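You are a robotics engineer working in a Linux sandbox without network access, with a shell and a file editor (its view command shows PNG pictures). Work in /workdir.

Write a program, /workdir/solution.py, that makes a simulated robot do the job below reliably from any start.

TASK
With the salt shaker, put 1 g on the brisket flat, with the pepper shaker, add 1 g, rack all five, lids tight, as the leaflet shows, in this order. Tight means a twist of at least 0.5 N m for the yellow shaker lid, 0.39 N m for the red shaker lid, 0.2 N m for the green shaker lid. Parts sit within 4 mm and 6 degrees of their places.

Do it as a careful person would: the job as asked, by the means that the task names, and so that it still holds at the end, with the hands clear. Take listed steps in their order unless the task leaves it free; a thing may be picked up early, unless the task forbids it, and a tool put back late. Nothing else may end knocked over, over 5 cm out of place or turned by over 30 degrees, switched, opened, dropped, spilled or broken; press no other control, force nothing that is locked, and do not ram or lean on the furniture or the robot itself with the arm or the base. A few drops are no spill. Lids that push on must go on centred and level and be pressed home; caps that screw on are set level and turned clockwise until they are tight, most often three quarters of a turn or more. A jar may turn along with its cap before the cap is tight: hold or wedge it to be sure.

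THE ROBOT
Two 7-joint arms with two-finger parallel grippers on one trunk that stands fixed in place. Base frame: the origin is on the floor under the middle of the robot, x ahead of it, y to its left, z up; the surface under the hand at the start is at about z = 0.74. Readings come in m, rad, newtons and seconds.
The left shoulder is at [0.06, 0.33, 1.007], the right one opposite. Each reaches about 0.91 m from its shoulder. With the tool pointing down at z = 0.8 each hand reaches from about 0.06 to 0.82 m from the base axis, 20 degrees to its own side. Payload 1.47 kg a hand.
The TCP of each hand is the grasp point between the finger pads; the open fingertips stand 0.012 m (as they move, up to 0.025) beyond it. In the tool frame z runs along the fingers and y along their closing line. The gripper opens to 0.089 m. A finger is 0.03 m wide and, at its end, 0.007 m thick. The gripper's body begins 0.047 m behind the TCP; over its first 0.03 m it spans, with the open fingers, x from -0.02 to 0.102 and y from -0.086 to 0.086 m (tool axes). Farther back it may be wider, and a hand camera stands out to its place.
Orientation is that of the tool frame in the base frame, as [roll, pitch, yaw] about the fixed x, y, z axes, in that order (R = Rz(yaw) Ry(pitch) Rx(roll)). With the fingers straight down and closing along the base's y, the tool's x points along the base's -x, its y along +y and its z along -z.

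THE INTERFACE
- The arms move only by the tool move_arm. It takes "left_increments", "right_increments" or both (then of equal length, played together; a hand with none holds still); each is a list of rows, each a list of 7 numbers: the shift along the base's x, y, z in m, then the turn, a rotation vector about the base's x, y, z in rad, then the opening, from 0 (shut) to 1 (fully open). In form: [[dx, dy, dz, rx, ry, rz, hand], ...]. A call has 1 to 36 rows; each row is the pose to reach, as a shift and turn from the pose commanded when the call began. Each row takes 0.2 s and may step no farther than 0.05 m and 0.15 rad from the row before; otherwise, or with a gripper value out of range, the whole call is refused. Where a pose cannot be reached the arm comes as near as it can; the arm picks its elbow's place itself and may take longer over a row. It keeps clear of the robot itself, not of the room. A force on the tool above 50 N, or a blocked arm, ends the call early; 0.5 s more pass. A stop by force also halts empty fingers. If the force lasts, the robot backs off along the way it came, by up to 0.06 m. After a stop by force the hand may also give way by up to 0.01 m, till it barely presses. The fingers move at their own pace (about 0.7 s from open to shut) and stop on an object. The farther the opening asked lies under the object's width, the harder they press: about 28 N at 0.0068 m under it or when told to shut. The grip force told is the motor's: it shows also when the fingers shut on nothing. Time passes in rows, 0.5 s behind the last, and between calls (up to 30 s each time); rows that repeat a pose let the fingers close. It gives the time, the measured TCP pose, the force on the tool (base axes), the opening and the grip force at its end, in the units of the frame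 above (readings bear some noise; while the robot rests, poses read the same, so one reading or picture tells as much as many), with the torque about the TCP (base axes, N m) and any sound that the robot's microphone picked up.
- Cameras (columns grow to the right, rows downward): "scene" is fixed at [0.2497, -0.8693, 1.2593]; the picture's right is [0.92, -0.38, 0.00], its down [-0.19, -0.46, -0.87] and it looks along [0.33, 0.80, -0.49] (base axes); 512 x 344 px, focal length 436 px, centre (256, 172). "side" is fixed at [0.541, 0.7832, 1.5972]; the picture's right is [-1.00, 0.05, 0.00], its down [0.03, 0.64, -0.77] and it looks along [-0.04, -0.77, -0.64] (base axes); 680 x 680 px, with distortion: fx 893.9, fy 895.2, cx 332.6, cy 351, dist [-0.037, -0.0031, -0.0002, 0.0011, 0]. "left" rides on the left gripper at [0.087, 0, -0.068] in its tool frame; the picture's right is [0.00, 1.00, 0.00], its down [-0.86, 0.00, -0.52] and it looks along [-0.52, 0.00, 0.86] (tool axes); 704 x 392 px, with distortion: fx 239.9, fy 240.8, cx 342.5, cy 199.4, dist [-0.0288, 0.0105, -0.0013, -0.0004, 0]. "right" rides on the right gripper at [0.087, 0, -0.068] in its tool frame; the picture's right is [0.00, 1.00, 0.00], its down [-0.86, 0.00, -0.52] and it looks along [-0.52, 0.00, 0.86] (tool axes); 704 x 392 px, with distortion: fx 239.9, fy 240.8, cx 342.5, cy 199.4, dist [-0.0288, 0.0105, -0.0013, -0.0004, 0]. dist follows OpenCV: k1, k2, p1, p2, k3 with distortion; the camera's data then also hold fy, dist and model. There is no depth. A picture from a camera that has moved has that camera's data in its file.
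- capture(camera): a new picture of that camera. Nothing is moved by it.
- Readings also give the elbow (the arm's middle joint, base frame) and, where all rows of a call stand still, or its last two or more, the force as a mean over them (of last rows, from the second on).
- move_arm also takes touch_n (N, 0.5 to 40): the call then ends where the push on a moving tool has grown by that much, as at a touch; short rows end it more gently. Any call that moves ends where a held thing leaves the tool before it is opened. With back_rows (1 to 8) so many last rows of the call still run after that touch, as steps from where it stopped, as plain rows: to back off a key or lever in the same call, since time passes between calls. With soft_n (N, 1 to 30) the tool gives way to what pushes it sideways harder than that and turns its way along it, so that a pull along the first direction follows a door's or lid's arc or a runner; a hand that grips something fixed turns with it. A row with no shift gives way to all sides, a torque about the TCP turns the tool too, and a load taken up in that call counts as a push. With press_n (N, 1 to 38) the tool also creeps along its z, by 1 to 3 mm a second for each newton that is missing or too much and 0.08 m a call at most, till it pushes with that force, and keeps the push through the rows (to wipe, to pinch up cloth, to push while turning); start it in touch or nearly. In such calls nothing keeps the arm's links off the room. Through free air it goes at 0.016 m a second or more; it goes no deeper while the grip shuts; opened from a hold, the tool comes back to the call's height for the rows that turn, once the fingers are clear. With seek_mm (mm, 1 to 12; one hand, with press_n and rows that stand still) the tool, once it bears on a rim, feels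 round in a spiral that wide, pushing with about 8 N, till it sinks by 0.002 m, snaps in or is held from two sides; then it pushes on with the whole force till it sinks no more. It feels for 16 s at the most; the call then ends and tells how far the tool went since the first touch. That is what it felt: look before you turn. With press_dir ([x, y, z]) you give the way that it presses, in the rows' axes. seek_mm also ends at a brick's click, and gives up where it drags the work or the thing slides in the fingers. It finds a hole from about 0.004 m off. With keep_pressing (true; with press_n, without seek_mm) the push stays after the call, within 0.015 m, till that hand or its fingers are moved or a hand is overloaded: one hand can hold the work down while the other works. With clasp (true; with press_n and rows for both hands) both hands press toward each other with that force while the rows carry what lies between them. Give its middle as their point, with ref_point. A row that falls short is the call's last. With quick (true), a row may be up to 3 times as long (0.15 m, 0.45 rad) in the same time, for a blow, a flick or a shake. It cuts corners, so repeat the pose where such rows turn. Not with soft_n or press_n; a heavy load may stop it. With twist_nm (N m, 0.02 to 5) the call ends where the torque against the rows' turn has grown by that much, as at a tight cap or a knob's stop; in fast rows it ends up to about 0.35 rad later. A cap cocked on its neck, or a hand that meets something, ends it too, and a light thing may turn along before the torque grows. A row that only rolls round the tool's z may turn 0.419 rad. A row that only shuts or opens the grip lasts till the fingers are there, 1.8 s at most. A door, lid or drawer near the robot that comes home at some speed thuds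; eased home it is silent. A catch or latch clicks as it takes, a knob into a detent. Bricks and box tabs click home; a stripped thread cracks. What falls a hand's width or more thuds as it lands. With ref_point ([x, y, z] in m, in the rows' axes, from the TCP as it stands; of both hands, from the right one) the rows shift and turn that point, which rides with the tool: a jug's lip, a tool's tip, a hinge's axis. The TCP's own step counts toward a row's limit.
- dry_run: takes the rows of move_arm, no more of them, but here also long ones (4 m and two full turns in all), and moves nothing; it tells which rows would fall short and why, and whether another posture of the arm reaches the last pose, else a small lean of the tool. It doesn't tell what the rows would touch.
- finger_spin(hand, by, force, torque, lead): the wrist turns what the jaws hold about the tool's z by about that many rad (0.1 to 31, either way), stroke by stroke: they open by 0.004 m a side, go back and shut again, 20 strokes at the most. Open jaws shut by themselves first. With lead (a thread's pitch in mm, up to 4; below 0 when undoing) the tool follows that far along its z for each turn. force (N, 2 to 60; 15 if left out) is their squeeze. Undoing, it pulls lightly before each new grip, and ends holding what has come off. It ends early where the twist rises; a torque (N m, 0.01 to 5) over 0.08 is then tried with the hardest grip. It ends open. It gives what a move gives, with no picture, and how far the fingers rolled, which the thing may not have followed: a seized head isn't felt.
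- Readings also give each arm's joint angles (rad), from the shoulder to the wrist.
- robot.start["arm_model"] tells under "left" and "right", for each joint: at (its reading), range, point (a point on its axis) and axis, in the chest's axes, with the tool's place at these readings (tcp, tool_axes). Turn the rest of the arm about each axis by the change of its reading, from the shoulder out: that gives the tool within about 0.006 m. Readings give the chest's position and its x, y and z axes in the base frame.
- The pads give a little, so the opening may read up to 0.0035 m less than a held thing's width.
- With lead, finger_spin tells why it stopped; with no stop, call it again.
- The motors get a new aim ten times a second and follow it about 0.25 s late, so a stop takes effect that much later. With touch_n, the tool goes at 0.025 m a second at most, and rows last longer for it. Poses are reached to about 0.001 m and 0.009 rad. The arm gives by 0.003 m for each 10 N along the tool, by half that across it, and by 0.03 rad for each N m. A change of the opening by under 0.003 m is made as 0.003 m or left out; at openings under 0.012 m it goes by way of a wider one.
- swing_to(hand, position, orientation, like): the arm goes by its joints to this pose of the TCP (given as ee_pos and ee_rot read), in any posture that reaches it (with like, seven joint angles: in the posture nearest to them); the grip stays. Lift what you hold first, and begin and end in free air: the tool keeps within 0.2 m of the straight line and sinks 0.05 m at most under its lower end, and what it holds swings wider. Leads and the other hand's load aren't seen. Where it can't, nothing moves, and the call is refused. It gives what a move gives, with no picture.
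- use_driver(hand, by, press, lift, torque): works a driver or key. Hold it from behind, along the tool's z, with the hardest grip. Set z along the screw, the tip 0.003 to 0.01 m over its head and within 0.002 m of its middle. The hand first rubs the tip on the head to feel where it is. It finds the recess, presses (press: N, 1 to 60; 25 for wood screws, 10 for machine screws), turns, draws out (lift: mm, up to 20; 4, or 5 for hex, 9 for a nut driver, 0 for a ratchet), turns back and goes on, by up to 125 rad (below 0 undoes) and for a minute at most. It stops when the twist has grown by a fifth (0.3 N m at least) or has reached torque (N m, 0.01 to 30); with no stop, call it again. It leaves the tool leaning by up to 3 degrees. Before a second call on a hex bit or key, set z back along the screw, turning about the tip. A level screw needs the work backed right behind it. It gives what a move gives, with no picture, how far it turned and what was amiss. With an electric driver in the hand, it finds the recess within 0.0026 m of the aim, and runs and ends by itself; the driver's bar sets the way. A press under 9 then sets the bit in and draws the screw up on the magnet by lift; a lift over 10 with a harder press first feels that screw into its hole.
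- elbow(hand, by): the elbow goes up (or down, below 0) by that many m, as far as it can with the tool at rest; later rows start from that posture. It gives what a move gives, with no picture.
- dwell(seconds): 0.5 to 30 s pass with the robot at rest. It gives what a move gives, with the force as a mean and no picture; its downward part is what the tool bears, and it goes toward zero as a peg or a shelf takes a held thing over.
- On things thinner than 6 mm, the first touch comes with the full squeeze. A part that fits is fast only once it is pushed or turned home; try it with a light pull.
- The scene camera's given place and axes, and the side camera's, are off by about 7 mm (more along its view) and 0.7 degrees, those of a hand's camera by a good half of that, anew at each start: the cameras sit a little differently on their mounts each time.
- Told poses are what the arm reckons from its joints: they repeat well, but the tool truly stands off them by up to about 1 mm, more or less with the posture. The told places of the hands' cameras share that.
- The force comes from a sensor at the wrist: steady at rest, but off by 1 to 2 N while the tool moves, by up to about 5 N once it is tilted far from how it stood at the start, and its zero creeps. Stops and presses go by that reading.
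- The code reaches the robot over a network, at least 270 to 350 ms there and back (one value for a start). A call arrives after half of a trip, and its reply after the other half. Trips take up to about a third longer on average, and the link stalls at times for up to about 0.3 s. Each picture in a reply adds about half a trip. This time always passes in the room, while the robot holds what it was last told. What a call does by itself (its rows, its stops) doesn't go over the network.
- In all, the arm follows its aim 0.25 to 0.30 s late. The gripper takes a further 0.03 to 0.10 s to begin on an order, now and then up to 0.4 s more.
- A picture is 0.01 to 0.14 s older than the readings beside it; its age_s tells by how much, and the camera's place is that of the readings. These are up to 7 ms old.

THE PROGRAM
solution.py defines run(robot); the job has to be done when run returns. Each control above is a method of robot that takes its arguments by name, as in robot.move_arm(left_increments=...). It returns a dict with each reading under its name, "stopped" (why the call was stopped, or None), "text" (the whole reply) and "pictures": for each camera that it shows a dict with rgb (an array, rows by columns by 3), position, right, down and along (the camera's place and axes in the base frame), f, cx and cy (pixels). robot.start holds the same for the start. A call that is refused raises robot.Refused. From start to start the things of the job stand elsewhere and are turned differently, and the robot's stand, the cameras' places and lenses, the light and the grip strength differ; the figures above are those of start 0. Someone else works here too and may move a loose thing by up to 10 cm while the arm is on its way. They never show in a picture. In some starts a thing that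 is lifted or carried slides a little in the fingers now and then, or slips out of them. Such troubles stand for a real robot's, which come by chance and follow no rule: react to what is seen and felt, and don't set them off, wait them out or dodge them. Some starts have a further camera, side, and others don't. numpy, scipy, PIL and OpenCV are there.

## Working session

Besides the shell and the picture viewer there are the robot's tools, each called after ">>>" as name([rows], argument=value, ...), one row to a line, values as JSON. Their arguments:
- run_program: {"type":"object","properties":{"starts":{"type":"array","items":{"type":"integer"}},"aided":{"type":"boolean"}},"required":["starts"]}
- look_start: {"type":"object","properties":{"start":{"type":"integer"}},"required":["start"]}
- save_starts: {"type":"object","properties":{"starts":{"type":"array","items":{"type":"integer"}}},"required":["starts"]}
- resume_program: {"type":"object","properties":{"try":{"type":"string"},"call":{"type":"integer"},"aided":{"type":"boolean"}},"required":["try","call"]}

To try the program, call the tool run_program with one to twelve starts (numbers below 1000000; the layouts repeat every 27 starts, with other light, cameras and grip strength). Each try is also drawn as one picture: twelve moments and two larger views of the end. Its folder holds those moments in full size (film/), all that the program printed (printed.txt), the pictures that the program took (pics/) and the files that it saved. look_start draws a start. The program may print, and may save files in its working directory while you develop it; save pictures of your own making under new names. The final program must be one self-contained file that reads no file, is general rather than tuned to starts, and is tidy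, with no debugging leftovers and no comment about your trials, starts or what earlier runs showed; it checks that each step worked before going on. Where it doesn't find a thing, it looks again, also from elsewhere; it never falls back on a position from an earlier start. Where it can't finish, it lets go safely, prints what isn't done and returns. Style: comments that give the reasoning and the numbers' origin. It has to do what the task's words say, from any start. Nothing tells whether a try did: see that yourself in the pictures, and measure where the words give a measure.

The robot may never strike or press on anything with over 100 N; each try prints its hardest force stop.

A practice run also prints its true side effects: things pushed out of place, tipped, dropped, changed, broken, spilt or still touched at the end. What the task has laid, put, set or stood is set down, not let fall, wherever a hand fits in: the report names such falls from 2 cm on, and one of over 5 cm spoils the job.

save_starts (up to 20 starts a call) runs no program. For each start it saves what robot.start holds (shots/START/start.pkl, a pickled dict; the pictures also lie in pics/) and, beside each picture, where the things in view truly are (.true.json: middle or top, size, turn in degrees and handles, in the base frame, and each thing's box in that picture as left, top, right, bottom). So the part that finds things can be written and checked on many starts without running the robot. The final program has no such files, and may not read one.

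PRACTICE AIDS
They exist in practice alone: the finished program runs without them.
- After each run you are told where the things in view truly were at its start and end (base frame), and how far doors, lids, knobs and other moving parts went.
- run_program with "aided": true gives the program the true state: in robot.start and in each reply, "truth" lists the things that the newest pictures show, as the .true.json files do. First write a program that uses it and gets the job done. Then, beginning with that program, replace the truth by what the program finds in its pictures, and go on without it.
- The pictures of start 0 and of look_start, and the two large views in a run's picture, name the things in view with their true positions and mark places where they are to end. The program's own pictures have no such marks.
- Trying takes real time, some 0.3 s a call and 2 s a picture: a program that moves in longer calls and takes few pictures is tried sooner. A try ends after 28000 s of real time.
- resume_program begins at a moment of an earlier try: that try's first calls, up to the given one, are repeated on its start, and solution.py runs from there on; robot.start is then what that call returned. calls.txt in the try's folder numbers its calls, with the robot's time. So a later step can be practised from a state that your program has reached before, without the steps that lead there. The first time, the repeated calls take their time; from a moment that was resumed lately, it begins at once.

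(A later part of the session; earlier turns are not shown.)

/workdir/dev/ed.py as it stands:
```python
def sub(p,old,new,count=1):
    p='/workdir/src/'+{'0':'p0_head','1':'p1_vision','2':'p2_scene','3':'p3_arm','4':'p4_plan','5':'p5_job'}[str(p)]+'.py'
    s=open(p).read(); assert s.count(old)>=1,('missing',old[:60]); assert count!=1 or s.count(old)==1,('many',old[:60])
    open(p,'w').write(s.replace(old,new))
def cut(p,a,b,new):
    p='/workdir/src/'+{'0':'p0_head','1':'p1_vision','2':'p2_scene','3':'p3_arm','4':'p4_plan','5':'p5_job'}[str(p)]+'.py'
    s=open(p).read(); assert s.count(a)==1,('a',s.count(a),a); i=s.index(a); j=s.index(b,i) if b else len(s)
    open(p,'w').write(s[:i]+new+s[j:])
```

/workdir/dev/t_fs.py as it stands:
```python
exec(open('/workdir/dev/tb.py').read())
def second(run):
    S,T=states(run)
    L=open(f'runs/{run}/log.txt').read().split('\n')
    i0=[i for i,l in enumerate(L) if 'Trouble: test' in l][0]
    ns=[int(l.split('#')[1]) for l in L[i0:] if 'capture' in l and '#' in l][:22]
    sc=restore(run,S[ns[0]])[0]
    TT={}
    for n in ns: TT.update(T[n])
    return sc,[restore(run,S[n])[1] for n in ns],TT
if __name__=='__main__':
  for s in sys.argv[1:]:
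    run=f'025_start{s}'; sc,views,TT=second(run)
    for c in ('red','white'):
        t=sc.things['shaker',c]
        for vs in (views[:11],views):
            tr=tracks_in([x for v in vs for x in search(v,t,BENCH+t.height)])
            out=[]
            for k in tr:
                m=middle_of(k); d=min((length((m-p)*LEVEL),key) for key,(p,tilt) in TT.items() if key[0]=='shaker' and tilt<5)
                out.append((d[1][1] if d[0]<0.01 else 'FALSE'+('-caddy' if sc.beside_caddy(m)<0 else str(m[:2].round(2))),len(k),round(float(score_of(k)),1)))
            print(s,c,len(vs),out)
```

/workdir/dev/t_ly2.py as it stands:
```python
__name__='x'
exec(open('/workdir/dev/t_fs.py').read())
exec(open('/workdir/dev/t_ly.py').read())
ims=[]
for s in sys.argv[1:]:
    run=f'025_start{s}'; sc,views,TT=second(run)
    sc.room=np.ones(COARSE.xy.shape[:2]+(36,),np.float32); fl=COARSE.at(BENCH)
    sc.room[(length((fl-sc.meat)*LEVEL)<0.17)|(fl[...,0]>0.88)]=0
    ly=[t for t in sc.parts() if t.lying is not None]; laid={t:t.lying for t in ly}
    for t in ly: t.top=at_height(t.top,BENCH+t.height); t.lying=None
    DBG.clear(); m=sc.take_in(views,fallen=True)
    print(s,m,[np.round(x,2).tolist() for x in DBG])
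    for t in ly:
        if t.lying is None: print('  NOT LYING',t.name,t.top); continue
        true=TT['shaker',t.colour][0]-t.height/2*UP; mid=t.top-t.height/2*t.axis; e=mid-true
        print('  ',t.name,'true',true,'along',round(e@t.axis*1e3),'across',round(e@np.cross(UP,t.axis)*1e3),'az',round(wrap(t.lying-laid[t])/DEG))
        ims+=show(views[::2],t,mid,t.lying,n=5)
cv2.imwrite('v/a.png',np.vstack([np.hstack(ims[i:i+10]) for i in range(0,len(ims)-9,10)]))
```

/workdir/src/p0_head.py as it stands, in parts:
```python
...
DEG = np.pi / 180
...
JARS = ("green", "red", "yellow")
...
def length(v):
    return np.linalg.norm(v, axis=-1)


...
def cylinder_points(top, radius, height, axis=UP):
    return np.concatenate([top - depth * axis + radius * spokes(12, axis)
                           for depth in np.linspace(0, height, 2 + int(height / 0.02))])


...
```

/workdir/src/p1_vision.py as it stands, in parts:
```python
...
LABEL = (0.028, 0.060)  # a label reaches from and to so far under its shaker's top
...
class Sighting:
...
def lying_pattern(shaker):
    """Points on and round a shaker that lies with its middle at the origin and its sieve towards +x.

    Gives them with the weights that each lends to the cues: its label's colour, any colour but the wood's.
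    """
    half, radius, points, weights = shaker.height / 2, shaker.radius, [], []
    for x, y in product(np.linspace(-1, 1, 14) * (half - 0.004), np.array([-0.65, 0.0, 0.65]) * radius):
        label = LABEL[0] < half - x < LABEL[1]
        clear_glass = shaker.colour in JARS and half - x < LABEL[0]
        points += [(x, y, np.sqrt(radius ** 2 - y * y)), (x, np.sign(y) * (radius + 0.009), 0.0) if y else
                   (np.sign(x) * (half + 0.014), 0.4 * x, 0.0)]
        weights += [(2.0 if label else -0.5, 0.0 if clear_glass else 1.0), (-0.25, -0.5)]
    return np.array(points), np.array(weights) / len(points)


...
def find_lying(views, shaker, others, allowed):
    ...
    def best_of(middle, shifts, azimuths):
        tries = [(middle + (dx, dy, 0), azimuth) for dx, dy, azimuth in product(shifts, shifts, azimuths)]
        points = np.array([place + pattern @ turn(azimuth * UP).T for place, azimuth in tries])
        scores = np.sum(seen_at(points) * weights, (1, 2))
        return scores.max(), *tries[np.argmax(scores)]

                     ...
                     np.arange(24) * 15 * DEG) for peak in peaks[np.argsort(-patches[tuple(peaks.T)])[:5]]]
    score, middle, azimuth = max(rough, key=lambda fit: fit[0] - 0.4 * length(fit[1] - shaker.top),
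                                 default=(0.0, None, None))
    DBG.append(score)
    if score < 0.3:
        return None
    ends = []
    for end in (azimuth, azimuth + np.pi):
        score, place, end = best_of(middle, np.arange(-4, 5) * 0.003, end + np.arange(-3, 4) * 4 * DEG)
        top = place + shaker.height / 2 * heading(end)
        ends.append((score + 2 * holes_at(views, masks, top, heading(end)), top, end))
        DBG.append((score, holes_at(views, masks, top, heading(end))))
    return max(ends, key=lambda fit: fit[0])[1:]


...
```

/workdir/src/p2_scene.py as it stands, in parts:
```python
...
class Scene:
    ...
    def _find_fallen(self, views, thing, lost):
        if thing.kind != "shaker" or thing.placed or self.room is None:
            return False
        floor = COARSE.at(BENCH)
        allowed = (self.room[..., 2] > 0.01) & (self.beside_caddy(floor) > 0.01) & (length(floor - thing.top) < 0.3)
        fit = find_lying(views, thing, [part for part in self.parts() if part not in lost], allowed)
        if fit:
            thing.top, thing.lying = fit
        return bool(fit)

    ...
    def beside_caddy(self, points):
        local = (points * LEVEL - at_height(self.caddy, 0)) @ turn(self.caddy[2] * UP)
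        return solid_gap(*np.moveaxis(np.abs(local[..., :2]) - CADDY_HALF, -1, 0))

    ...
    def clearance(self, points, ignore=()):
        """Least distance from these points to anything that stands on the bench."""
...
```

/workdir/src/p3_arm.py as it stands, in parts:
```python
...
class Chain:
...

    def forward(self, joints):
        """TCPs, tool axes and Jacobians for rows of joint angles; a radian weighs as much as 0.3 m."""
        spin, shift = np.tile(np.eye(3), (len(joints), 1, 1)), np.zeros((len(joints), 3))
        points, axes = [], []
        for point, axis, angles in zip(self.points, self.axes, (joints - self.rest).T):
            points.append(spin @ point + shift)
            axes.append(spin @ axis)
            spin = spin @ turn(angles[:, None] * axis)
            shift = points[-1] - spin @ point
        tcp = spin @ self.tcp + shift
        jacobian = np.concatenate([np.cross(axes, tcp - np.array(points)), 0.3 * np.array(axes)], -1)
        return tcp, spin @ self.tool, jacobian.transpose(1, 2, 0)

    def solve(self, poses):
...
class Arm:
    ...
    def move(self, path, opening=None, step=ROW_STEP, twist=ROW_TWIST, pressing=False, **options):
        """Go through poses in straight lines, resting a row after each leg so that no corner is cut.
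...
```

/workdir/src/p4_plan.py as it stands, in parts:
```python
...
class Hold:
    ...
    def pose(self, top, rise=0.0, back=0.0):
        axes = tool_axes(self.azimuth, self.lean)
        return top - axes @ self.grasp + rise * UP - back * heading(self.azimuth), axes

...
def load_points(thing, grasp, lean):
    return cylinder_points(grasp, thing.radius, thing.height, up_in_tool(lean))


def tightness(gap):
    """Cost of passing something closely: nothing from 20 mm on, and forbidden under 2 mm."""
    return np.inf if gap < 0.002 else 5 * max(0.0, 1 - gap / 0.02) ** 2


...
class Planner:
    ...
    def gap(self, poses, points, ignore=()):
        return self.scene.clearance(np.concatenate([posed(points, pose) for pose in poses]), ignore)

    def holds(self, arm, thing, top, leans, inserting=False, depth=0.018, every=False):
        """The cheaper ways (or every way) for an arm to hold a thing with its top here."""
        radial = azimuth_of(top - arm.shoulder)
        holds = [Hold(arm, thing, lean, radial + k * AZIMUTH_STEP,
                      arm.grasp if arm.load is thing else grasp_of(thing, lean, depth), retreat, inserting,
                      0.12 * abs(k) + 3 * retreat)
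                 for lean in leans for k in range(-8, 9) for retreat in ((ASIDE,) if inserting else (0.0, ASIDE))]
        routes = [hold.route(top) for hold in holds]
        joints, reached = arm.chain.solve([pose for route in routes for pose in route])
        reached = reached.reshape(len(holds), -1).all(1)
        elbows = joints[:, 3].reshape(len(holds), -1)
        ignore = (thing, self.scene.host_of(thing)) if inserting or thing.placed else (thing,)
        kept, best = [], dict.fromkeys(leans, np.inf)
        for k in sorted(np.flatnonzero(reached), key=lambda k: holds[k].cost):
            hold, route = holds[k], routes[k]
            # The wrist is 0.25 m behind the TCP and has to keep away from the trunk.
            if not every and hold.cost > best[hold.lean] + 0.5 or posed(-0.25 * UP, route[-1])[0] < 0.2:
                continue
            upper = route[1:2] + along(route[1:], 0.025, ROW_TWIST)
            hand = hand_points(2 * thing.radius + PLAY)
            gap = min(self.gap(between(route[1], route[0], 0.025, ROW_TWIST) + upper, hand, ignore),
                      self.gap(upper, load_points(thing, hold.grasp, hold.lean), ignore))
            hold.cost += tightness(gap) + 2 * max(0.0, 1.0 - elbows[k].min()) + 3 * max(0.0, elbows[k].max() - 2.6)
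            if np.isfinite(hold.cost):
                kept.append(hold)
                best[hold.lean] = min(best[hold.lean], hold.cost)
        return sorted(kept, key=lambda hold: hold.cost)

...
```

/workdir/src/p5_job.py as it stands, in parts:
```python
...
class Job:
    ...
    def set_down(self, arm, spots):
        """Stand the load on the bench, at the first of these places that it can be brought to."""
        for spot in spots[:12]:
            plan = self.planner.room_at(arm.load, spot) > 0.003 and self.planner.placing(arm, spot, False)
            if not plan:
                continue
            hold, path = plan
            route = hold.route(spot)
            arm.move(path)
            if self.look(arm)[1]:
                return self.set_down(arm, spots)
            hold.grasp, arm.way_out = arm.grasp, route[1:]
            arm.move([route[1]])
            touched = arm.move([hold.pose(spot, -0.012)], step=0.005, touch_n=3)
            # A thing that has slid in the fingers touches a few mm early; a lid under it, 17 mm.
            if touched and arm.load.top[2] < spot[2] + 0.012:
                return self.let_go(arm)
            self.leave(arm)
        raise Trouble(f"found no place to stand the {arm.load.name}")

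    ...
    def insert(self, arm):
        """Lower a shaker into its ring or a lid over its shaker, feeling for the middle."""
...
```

View /workdir/v/a.png

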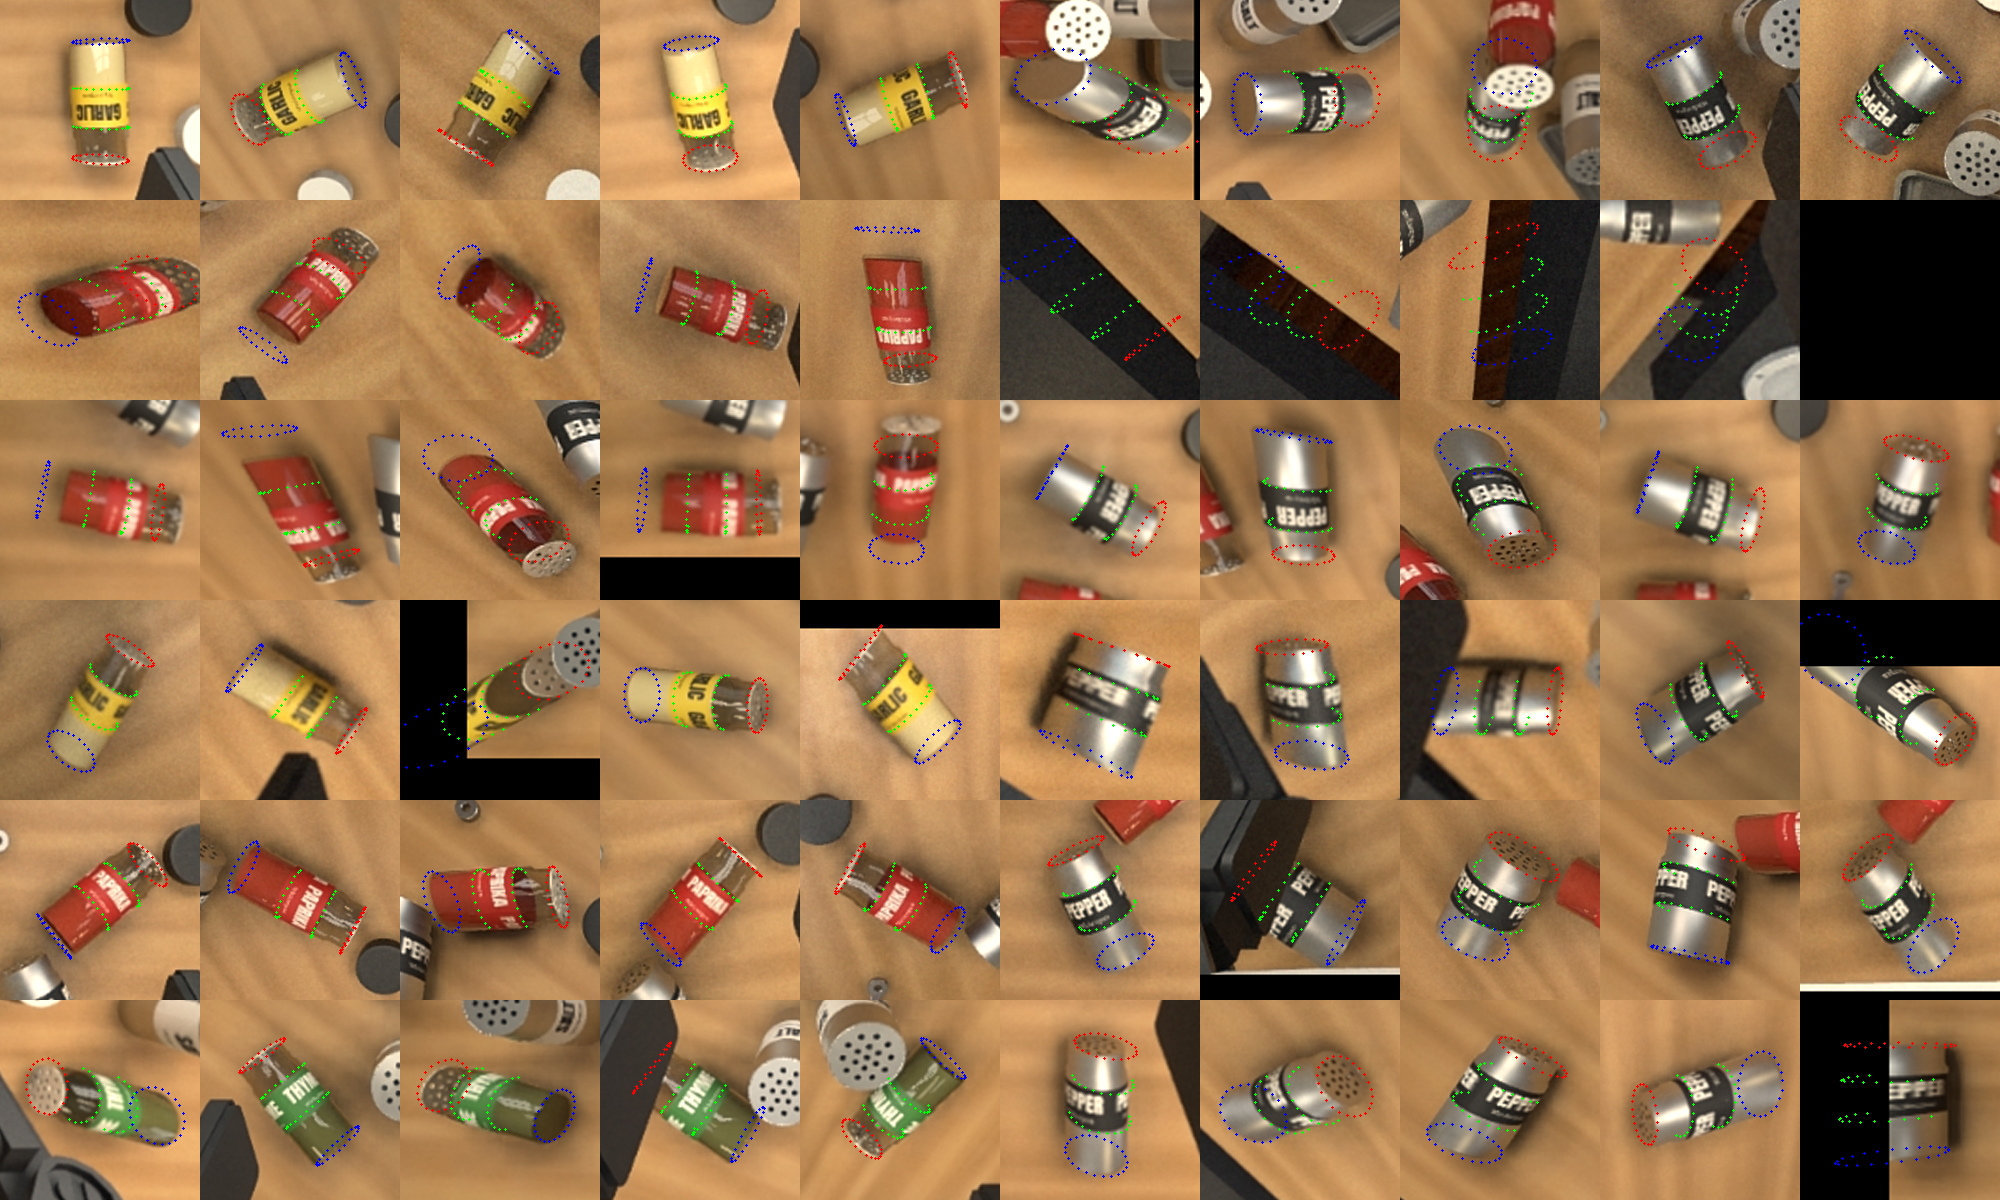

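```bash
cd /workdir; python3 - <<'E'
import sys; sys.path.insert(0,'dev')
from ed import *
sub(1,'''        label = LABEL[0] < half - x < LABEL[1]
        clear_glass = shaker.colour in JARS and half - x < LABEL[0]
''','''        colour = 2.0 if LABEL[0] < half - x < LABEL[1] else -0.5
        if shaker.colour == "red" and half - x > LABEL[0]:
            colour = 0.8  # the paprika is as red as its label
        clear_glass = shaker.colour in JARS and half - x < LABEL[0]
''')
sub(1,'''weights += [(2.0 if label else -0.5, 0.0 if clear_glass else 1.0), (-0.25, -0.5)]''','''weights += [(colour, 0.0 if clear_glass else 1.0), (-0.25, -0.5)]''')
sub(2,'''        allowed = (self.room[..., 2] > 0.01) & (self.beside_caddy(floor) > 0.01) & (length(floor - thing.top) < 0.3)
''','''        # It lies near where it left the hand, on bare bench; the bench's dark edge is at x = 0.3.
        allowed = ((length(floor - thing.top) < 0.3) & (self.room[..., 2] > 0.01) & (self.beside_caddy(floor) > 0.01)
                   & (floor[..., 0] > 0.32))
''')
# wrist
sub(3,'''    def forward(self, joints):
        """TCPs, tool axes and Jacobians for rows of joint angles; a radian weighs as much as 0.3 m."""
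        spin, shift''','''    def _links(self, joints):
        spin, shift''')
sub(3,'''        tcp = spin @ self.tcp + shift
        jacobian = np.concatenate([np.cross(axes, tcp - np.array(points)), 0.3 * np.array(axes)], -1)
        return tcp, spin @ self.tool, jacobian.transpose(1, 2, 0)
''','''        return np.array(points), np.array(axes), spin @ self.tcp + shift, spin @ self.tool

    def forward(self, joints):
        """TCPs, tool axes and Jacobians for rows of joint angles; a radian weighs as much as 0.3 m."""
        points, axes, tcp, tool = self._links(joints)
        return tcp, tool, np.concatenate([np.cross(axes, tcp - points), 0.3 * axes], -1).transpose(1, 2, 0)

    def wrist_points(self, joints):
        """Points on the housing of the sixth joint, which hangs low behind a hand that lies nearly level."""
        points, axes, _, _ = self._links(joints[None])
        return cylinder_points(points[5, 0] + 0.095 * axes[5, 0], 0.045, 0.19, axes[5, 0])
''')
sub(4,'''        elbows = joints[:, 3].reshape(len(holds), -1)
''','''        joints = joints.reshape(len(holds), -1, 7)
''')
sub(4,'''                      self.gap(upper, load_points(thing, hold.grasp, hold.lean), ignore))
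            hold.cost += tightness(gap) + 2 * max(0.0, 1.0 - elbows[k].min()) + 3 * max(0.0, elbows[k].max() - 2.6)
''','''                      self.gap(upper, load_points(thing, hold.grasp, hold.lean), ignore),
                      self.scene.clearance(arm.chain.wrist_points(joints[k, 0]), ignore))
            elbow = joints[k, :, 3]
            hold.cost += tightness(gap) + 2 * max(0.0, 1.0 - elbow.min()) + 3 * max(0.0, elbow.max() - 2.6)
''')
sub(5,'''            touched = arm.move([hold.pose(spot, -0.012)], step=0.005, touch_n=3)
''','''            touched = arm.move([hold.pose(spot, -0.022)], step=0.005, touch_n=3)
''')
E
python3 dev/t_ly2.py 59 62 65; cat dev/allmock.sh; sed -n 1,200p dev/mock.py
```

```text
59 [] [0.5, [0.53, 0.05], [0.45, 0.34], 0.59, [0.59, 0.26], [0.57, 0.04]]
   paprika shaker true [ 0.46  -0.155  0.762] along -15 across 3 az -1
   pepper shaker true [0.341 0.13  0.765] along 4 across -2 az -2
62 [] [0.53, [0.53, 0.04], [0.36, 0.27], 0.62, [0.62, 0.26], [0.6, 0.04]]
   paprika shaker true [0.407 0.287 0.762] along -14 across 0 az -7
   pepper shaker true [0.502 0.267 0.765] along 2 across 5 az -1
65 [] [0.5, [0.54, 0.16], [0.45, 0.04], 0.58, [0.59, 0.04], [0.63, 0.16]]
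   paprika shaker true [0.532 0.207 0.762] along 3 across -3 az 3
   pepper shaker true [0.434 0.254 0.765] along 1 across -4 az 0
cd /workdir; export OMP_NUM_THREADS=1 OPENBLAS_NUM_THREADS=1
python3 dev/mock.py 0 1 2 3 4 5 6 7 8 9 10 11 12 13 > v/m1.txt 2>&1 & python3 dev/mock.py 14 15 16 17 18 19 20 21 22 23 24 25 26 > v/m2.txt 2>&1; wait; cat v/m1.txt v/m2.txt | uniq | sed 's/screw://g' | cut -c1-300
exec(open('/workdir/dev/tl.py').read())
import warnings; warnings.simplefilter('ignore')
class Refused(Exception): pass
class Mock:
    Refused=Refused
    def __init__(s,k):
        s.start=pickle.load(open(f'shots/{k}/start.pkl','rb')); st=s.start
        s.chain={h:Chain(st['arm_model'][h],np.array(st['chest position'])) for h in HANDS}
        s.pose={h:(np.array(st[h+'_ee_pos']),Rotation.from_euler('xyz',st[h+'_ee_rot']).as_matrix()) for h in HANDS}
        s.cmd=dict(s.pose); s.q={h:np.array(st[h+'_joint angles']) for h in HANDS}; s.w={h:FULL_OPEN for h in HANDS}
        s.t=0; s.calls=0; s.pics=0; s.job=None; s.notes=[]
    def reply(s,stopped=None,text=''):
        s.calls+=1; s.t+=0.9
        r={'stopped':stopped,'text':text,'time':s.t}
        for h in HANDS:
            r.update({h+'_ee_pos':s.pose[h][0],h+'_ee_rot':Rotation.from_matrix(s.pose[h][1]).as_euler('xyz'),h+'_ft_force':np.zeros(3),h+'_moment':np.zeros(3),h+'_gripper_width':s.w[h],h+'_joint angles':s.q[h]})
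        return r
    def poses(s,h,rows): return [(s.cmd[h][0]+np.array(r[:3]),turn(r[3:6])@s.cmd[h][1]) for r in rows]
    def dry_run(s,**kw):
        h='left' if 'left_increments' in kw else 'right'; rows=kw[h+'_increments']
        if len(rows)>36: raise Refused('dry rows %d'%len(rows))
        ps=[s.cmd[h]]+s.poses(h,rows)
        tot=sum(length(rotvec_of(a[1]@b[1].T)) for a,b in zip(ps,ps[1:]))
        if tot>4*np.pi: raise Refused('dry turns')
        return {'text':'ok'}
    def move_arm(s,touch_n=None,quick=False,**kw):
        h='left' if 'left_increments' in kw else 'right'; rows=kw[h+'_increments']; assert 1<=len(rows)<=36
        ps=s.poses(h,rows); prev=s.cmd[h]; m=3 if quick else 1
        for p,r in zip(ps,rows):
            assert 0<=r[6]<=1
            if length(p[0]-prev[0])>0.05*m+1e-9 or length(rotvec_of(p[1]@prev[1].T))>0.15*m: raise Refused(f'row {length(p[0]-prev[0])} {length(rotvec_of(p[1]@prev[1].T))}')
            s.t+=max(0.2,length(p[0]-prev[0])/0.025 if touch_n else 0); prev=p
        q,ok=s.chain[h].solve(ps)
        if not ok.all(): s.notes.append(f'unreached {sys._getframe(3).f_code.co_name}/{sys._getframe(2).f_code.co_name} {ps[np.argmin(ok)][0]}')
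        s.q[h]=q[-1]; s.pose[h]=s.cmd[h]=ps[-1]; stopped=None; text=''
        arm=s.job.arms[HANDS.index(h)]; sc=s.job.scene
        w=rows[-1][6]*FULL_OPEN
        near=[t for t in sc.parts() if t.gap(ps[-1][0])<0.0 or t.lying is None and length((t.top-ps[-1][0])*LEVEL)<0.03 and abs(t.top[2]-ps[-1][0][2])<0.06]
        near=[arm.load] if arm.load else near
        s.w[h]=max([w]+[2*t.radius-0.001 for t in near])
        if touch_n and arm.load:
            t=arm.load; top=posed(arm.grasp,ps[-1]); seat=sc.seat_of(t)
            z=seat[2]+(0.004 if t.kind=='lid' else 0) if length((top-seat)*LEVEL)<0.004 else BENCH+t.height
            if top[2]<z: s.pose[h]=s.cmd[h]=shifted(ps[-1],(z-top[2])*UP); stopped='touch'
        if sys._getframe(3).f_code.co_name=='press_lid': text='heard: snap'
        return s.reply(stopped,text)
    def swing_to(s,hand,position,orientation,like):
        p=(np.array(position),Rotation.from_euler('xyz',orientation).as_matrix()); q,ok=s.chain[hand].solve([p])
        if not ok[0]: s.notes.append(f'swing unreached {p[0]}')
        s.t+=1+np.abs(q[0]-s.q[hand]).max(); s.q[hand]=q[0]; s.pose[hand]=s.cmd[hand]=p
        return s.reply()
    def dwell(s,seconds): s.t+=seconds-0.5; return s.reply()
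def analytic(sc,k):
    T=truth(k); TP=true_parts(k)
    for key,t in sc.things.items(): t.top=at_height(TP[key],sc.height_of(t))
    sc.caddy=TP['caddy']; sc.meat=at_height(TP['meat'],MEAT_TOP)
    crown=T.get('skewer crown'); dx,dy=(crown['centre'][0]-0.615,crown['centre'][1]-0.28) if crown else (0,T['skewer pan']['centre'][1]-0.48) if 'skewer pan' in T else (0,0.15)
    P=COARSE.at(BENCH); X,Y=P[...,0],P[...,1]; H=np.zeros(X.shape)
    L=(X>0.795+dx)&(X<1.0+dx)&((np.abs(Y+0.25-dy)<0.215)|(Y>0.255+dy)); H[L]=np.minimum(0.35,0.03+1.8*(X-0.795-dx))[L]
    for j in range(3): H[np.hypot(X-0.715-dx,Y-0.206-dy-0.062*j)<0.02]=0.16
    H[np.hypot(X-0.615-dx,Y-0.28-dy)<0.055]=0.04
    H[(Y<-0.72+dy)&(X>0.3)]=0.07
    pan=T.get('small sheet pan'); c=pan['centre'] if pan else sc.meat; a=np.radians(pan['yaw'] if pan else -90)
    u=(P-np.array(c))@heading(a); v=(P-np.array(c))@heading(a+np.pi/2); H[(np.abs(u)<0.145)&(np.abs(v)<0.105)]=0.041
    solid=(LEVELS-BENCH<H[...,None])
    room=ndimage.distance_transform_edt(~solid,sampling=(COARSE.step,COARSE.step,LEVEL_STEP)); sc.room=np.float32(np.where(solid,-0.004,room+0.002))
def mock_run(k,verbose=False,run=True):
    m=Mock(k); job=m.job=Job(m); sc=job.scene; out=[]; way=[None,0]
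    def view(self,mount,reply=None): m.pics+=1; m.t+=0.5; return None
    Arm.view=view
    def take_in(views,**kw):
        if sc.room is None: analytic(sc,k)
        return []
    sc.take_in=take_in; sc.watch=lambda v: sc.exposed(); job.see_load=lambda a,v: None
    class V:
        def clear_above(s,*a): return None
    def wrench(self,point,count=1):
        if way[0] is None: return 9*UP,np.zeros(3)
        way[1]+=0.05; return 10*UP-5*way[0],way[1]*UP
    Arm.wrench=wrench
    tighten=job.tighten
    def t2(hold,w,goal):
        way[:]=[w,0]; r=tighten(hold,w,goal); way[0]=None; return r
    job.tighten=t2
    globals()['meat_sighting']=lambda v,mask: None
    def view(self,mount,reply=None): m.pics+=1; m.t+=0.5; return V()
    Arm.view=view
    cpu={}
    for n in ('transfer','placing','side_hold','screwing'):
        def wrapf(f,n):
            def g(*a):
                t0=time.time(); r=f(*a); cpu[n]=cpu.get(n,0)+time.time()-t0
                h=r[0] if isinstance(r,tuple) else r
                nm=(a[0].name if isinstance(a[0],Thing) else a[0].load.name)
                if r is None: out.append(f'NONE-{n}({nm})') if f'NONE-{n}({nm})' not in out else 0
                elif isinstance(h,Hold) and (verbose or h.cost>2.5): out.append(f"{n[:5]}:{nm[:3]}{nm.split()[1][0]}/{h.arm.hand[0]}{h.lean/DEG:.0f}/c{h.cost:.1f}"+(f'/sp{(r[1][0]-r[1][1])/DEG:.0f}' if n=='screwing' else ''))
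                return r
            return g
        setattr(job.planner,n,wrapf(getattr(job.planner,n),n))
    if not run: return job,m
    t0=time.time(); job.attempt=lambda a,p: a()
    import io,contextlib
    with contextlib.redirect_stdout(io.StringIO()) as f: job.run()
    if 'Stopped' in f.getvalue(): out.append('<<<'+f.getvalue().split('.')[0])
    print(k,f't{m.t:.0f} cpu{time.time()-t0:.0f}',' '.join(out),m.notes[:2],flush=True)
    return job
if __name__=='__main__':
    for k in map(int,sys.argv[1:]): mock_run(k,len(sys.argv)==2)
```

```bash
cd /workdir; python3 - <<'E'
import sys; sys.path.insert(0,'dev')
from ed import *
sub(1,'''        score, place, end = best_of(middle, np.arange(-4, 5) * 0.003, end + np.arange(-3, 4) * 4 * DEG)
''','''        place = best_of(middle, np.arange(-4, 5) * 0.007, [end])[1]
        score, place, end = best_of(place, np.arange(-3, 4) * 0.003, end + np.arange(-3, 4) * 4 * DEG)
''')
E
python3 dev/t_ly2.py 59 62 65 55; python3 dev/t_ly.py | cut -c1-150
```

```text
59 [] [0.5, [0.53, 0.05], [0.54, 0.08], 0.59, [0.59, 0.26], [0.57, 0.04]]
   paprika shaker true [ 0.46  -0.155  0.762] along 2 across 3 az -1
   pepper shaker true [0.341 0.13  0.765] along 4 across -2 az -2
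62 [] [0.53, [0.53, 0.04], [0.49, 0.15], 0.62, [0.62, 0.26], [0.6, 0.04]]
   paprika shaker true [0.407 0.287 0.762] along 3 across 2 az -3
   pepper shaker true [0.502 0.267 0.765] along 2 across 5 az -1
65 [] [0.5, [0.54, 0.16], [0.5, 0.04], 0.58, [0.59, 0.04], [0.63, 0.15]]
   paprika shaker true [0.532 0.207 0.762] along 3 across -3 az 3
   pepper shaker true [0.434 0.254 0.765] along 0 across -4 az 0
55 [] [0.5, [0.53, 0.04], [0.45, 0.03], 0.6, [0.61, 0.08], [0.64, 0.15]]
   garlic shaker true [0.518 0.189 0.762] along 0 across 1 az -3
   pepper shaker true [ 0.461 -0.151  0.765] along 2 across 0 az -1
024_start60 yellow 1.1 [3. 0. 1.] 262 [0.506, [0.534, 0.04], [0.43, 0.042]]
   upright green 0.28   upright red 0.34   upright black 0.51   upright white 0.52
024_start64 green 0.7 [ 2. -4.  1.] 30 [0.411, [0.422, 0.04], [0.376, 0.04]]
   upright red 0.35   upright yellow 0.35   upright black 0.41   upright white 0.47
024_start66 yellow 0.7 [0. 1. 1.] 45 [0.452, [0.46, 0.061], [0.433, 0.04]]
   upright green 0.31   upright red 0.39   upright black 0.47   upright white 0.44
023_start35 white 2.1 [0. 2. 1.] 19 [0.578, [0.588, 0.109], [0.568, 0.04]]
   upright green 0.32   upright red 0.37   upright yellow 0.35   upright black 0.47
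```

```bash
cd /workdir; timeout 570 bash dev/allmock.sh
```

```text
(no output)
```

```bash
cd /workdir; sleep 60; pgrep -f mock.py; cat v/m1.txt v/m2.txt | uniq | sed 's/screw://g' | cut -c1-250
```

```text
0 t817 cpu57  ['unreached set_down/move [ 0.4481 -0.2664  0.7754]']
1 t856 cpu87 NONE-side_hold(salt shaker) side_:sals/r55/c2.8 ['unreached set_down/move [ 0.4432 -0.2554  0.7754]', 'unreached set_down/move [ 0.3972 -0.1529  0.7802]']
2 t829 cpu50  []
3 t827 cpu53  ['unreached set_down/move [ 0.4235 -0.1814  0.7754]']
4 t821 cpu51  ['unreached set_down/move [ 0.5243 -0.1115  0.785 ]']
5 t898 cpu60 NONE-transfer(thyme shaker) NONE-transfer(green lid) []
6 t831 cpu64  ['unreached set_down/move [ 0.4118 -0.2206  0.785 ]']
7 t812 cpu52  ['unreached set_down/move [ 0.4524 -0.3171  0.7754]', 'unreached set_down/move [ 0.3712 -0.1717  0.7754]']
8 t829 cpu52  ['unreached set_down/move [ 0.3813 -0.1257  0.7802]']
9 t286 cpu23 NONE-transfer(green lid) <<<Stopped, no hand gets at the green lid ['unreached set_down/move [ 0.4628 -0.1673  0.785 ]']
14 t824 cpu59  ['unreached insert/move [ 0.5338 -0.0712  0.863 ]']
15 t833 cpu62 side_:sals/r55/c3.0 side_:sals/r55/c3.0 placi:sals/r55/c3.0 side_:peps/r55/c2.7 side_:peps/r55/c2.7 []
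16 t824 cpu58  ['unreached set_down/move [ 0.4112 -0.0697  0.7802]']
17 t811 cpu49  ['unreached set_down/move [ 0.5426 -0.1176  0.7754]', 'unreached set_down/move [ 0.3575 -0.1605  0.7802]']
18 t820 cpu52  []
19 t822 cpu52 trans:grel/r15/c3.2 trans:grel/r15/c3.2 ['unreached set_down/move [ 0.4037 -0.2627  0.7707]']
20 t864 cpu61 NONE-transfer(thyme shaker) trans:grel/r35/c2.7 trans:grel/r35/c2.7 []
21 t826 cpu60  ['unreached set_down/move [0.4394 0.0099 0.785 ]']
22 t857 cpu68 NONE-side_hold(salt shaker) side_:sals/r65/c2.7 []
```

```bash
cd /workdir; ls runs | grep ^023; cat build.sh; ./build.sh full; python3 -c "import ast;ast.parse(open('solution.py').read())"; tail -5 dev/stat.py
```

```text
023_start28
023_start30
023_start31
023_start33
023_start34
023_start35
023_start37
023_start38
023_start39
023_start41
023_start42
023_start47
#!/bin/bash
# usage: build.sh final | full | noseason | survey | FILE
cd /workdir
cat src/p*.py > solution.py
[ "$1" = final ] && exit
echo '_TRACED = [n for n in "survey reach_for take set_down take_for_seat line_up insert leave_seated season meat_stays rack press_lid screw_lid run_down tighten check_rack clear_hands stand_up make_room shift".split() if n in Job.__dict__]' >> solution.py
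cat dev/wrap.py >> solution.py
case $1 in
full) echo 'def _main(job): job.run()' >> solution.py;;
noseason) printf 'def _main(job):\n    job.strokes_owed = dict.fromkeys(TINS, 0)\n    job.run()\n' >> solution.py;;
survey) printf 'def _main(job):\n    job.survey([arm.view(job.scene.mounts[arm.hand], job.robot.start) for arm in job.arms])\n' >> solution.py;;
*) cat $1 >> solution.py;;
esac
python3 -m py_compile solution.py
        elif cur is not None and 'touch_n' in l: cur+=1
        elif cur is not None and l.startswith(('< insert','! ')): ins.append(cur); cur=None
    push=[re.search(r'F\[.*?,.*?,(.*?)\]',l)[1] for l in L if 'snap' in l]
    snd=[l.split()[0]+':'+re.search(r'heard: ([^\']*)',l)[1] for l in L if 'heard' in l and 'snap' not in l]
    print(s,'surveys',len(ti),'tq',tq,'ins',''.join(map(str,ins)),'snapF',push,snd,out,'moved',sum('MOVED' in l for l in L),'shift',sum(l.startswith('> set_down') for l in L)-2,'dry',sum('dry_run' in l for l in L))
```

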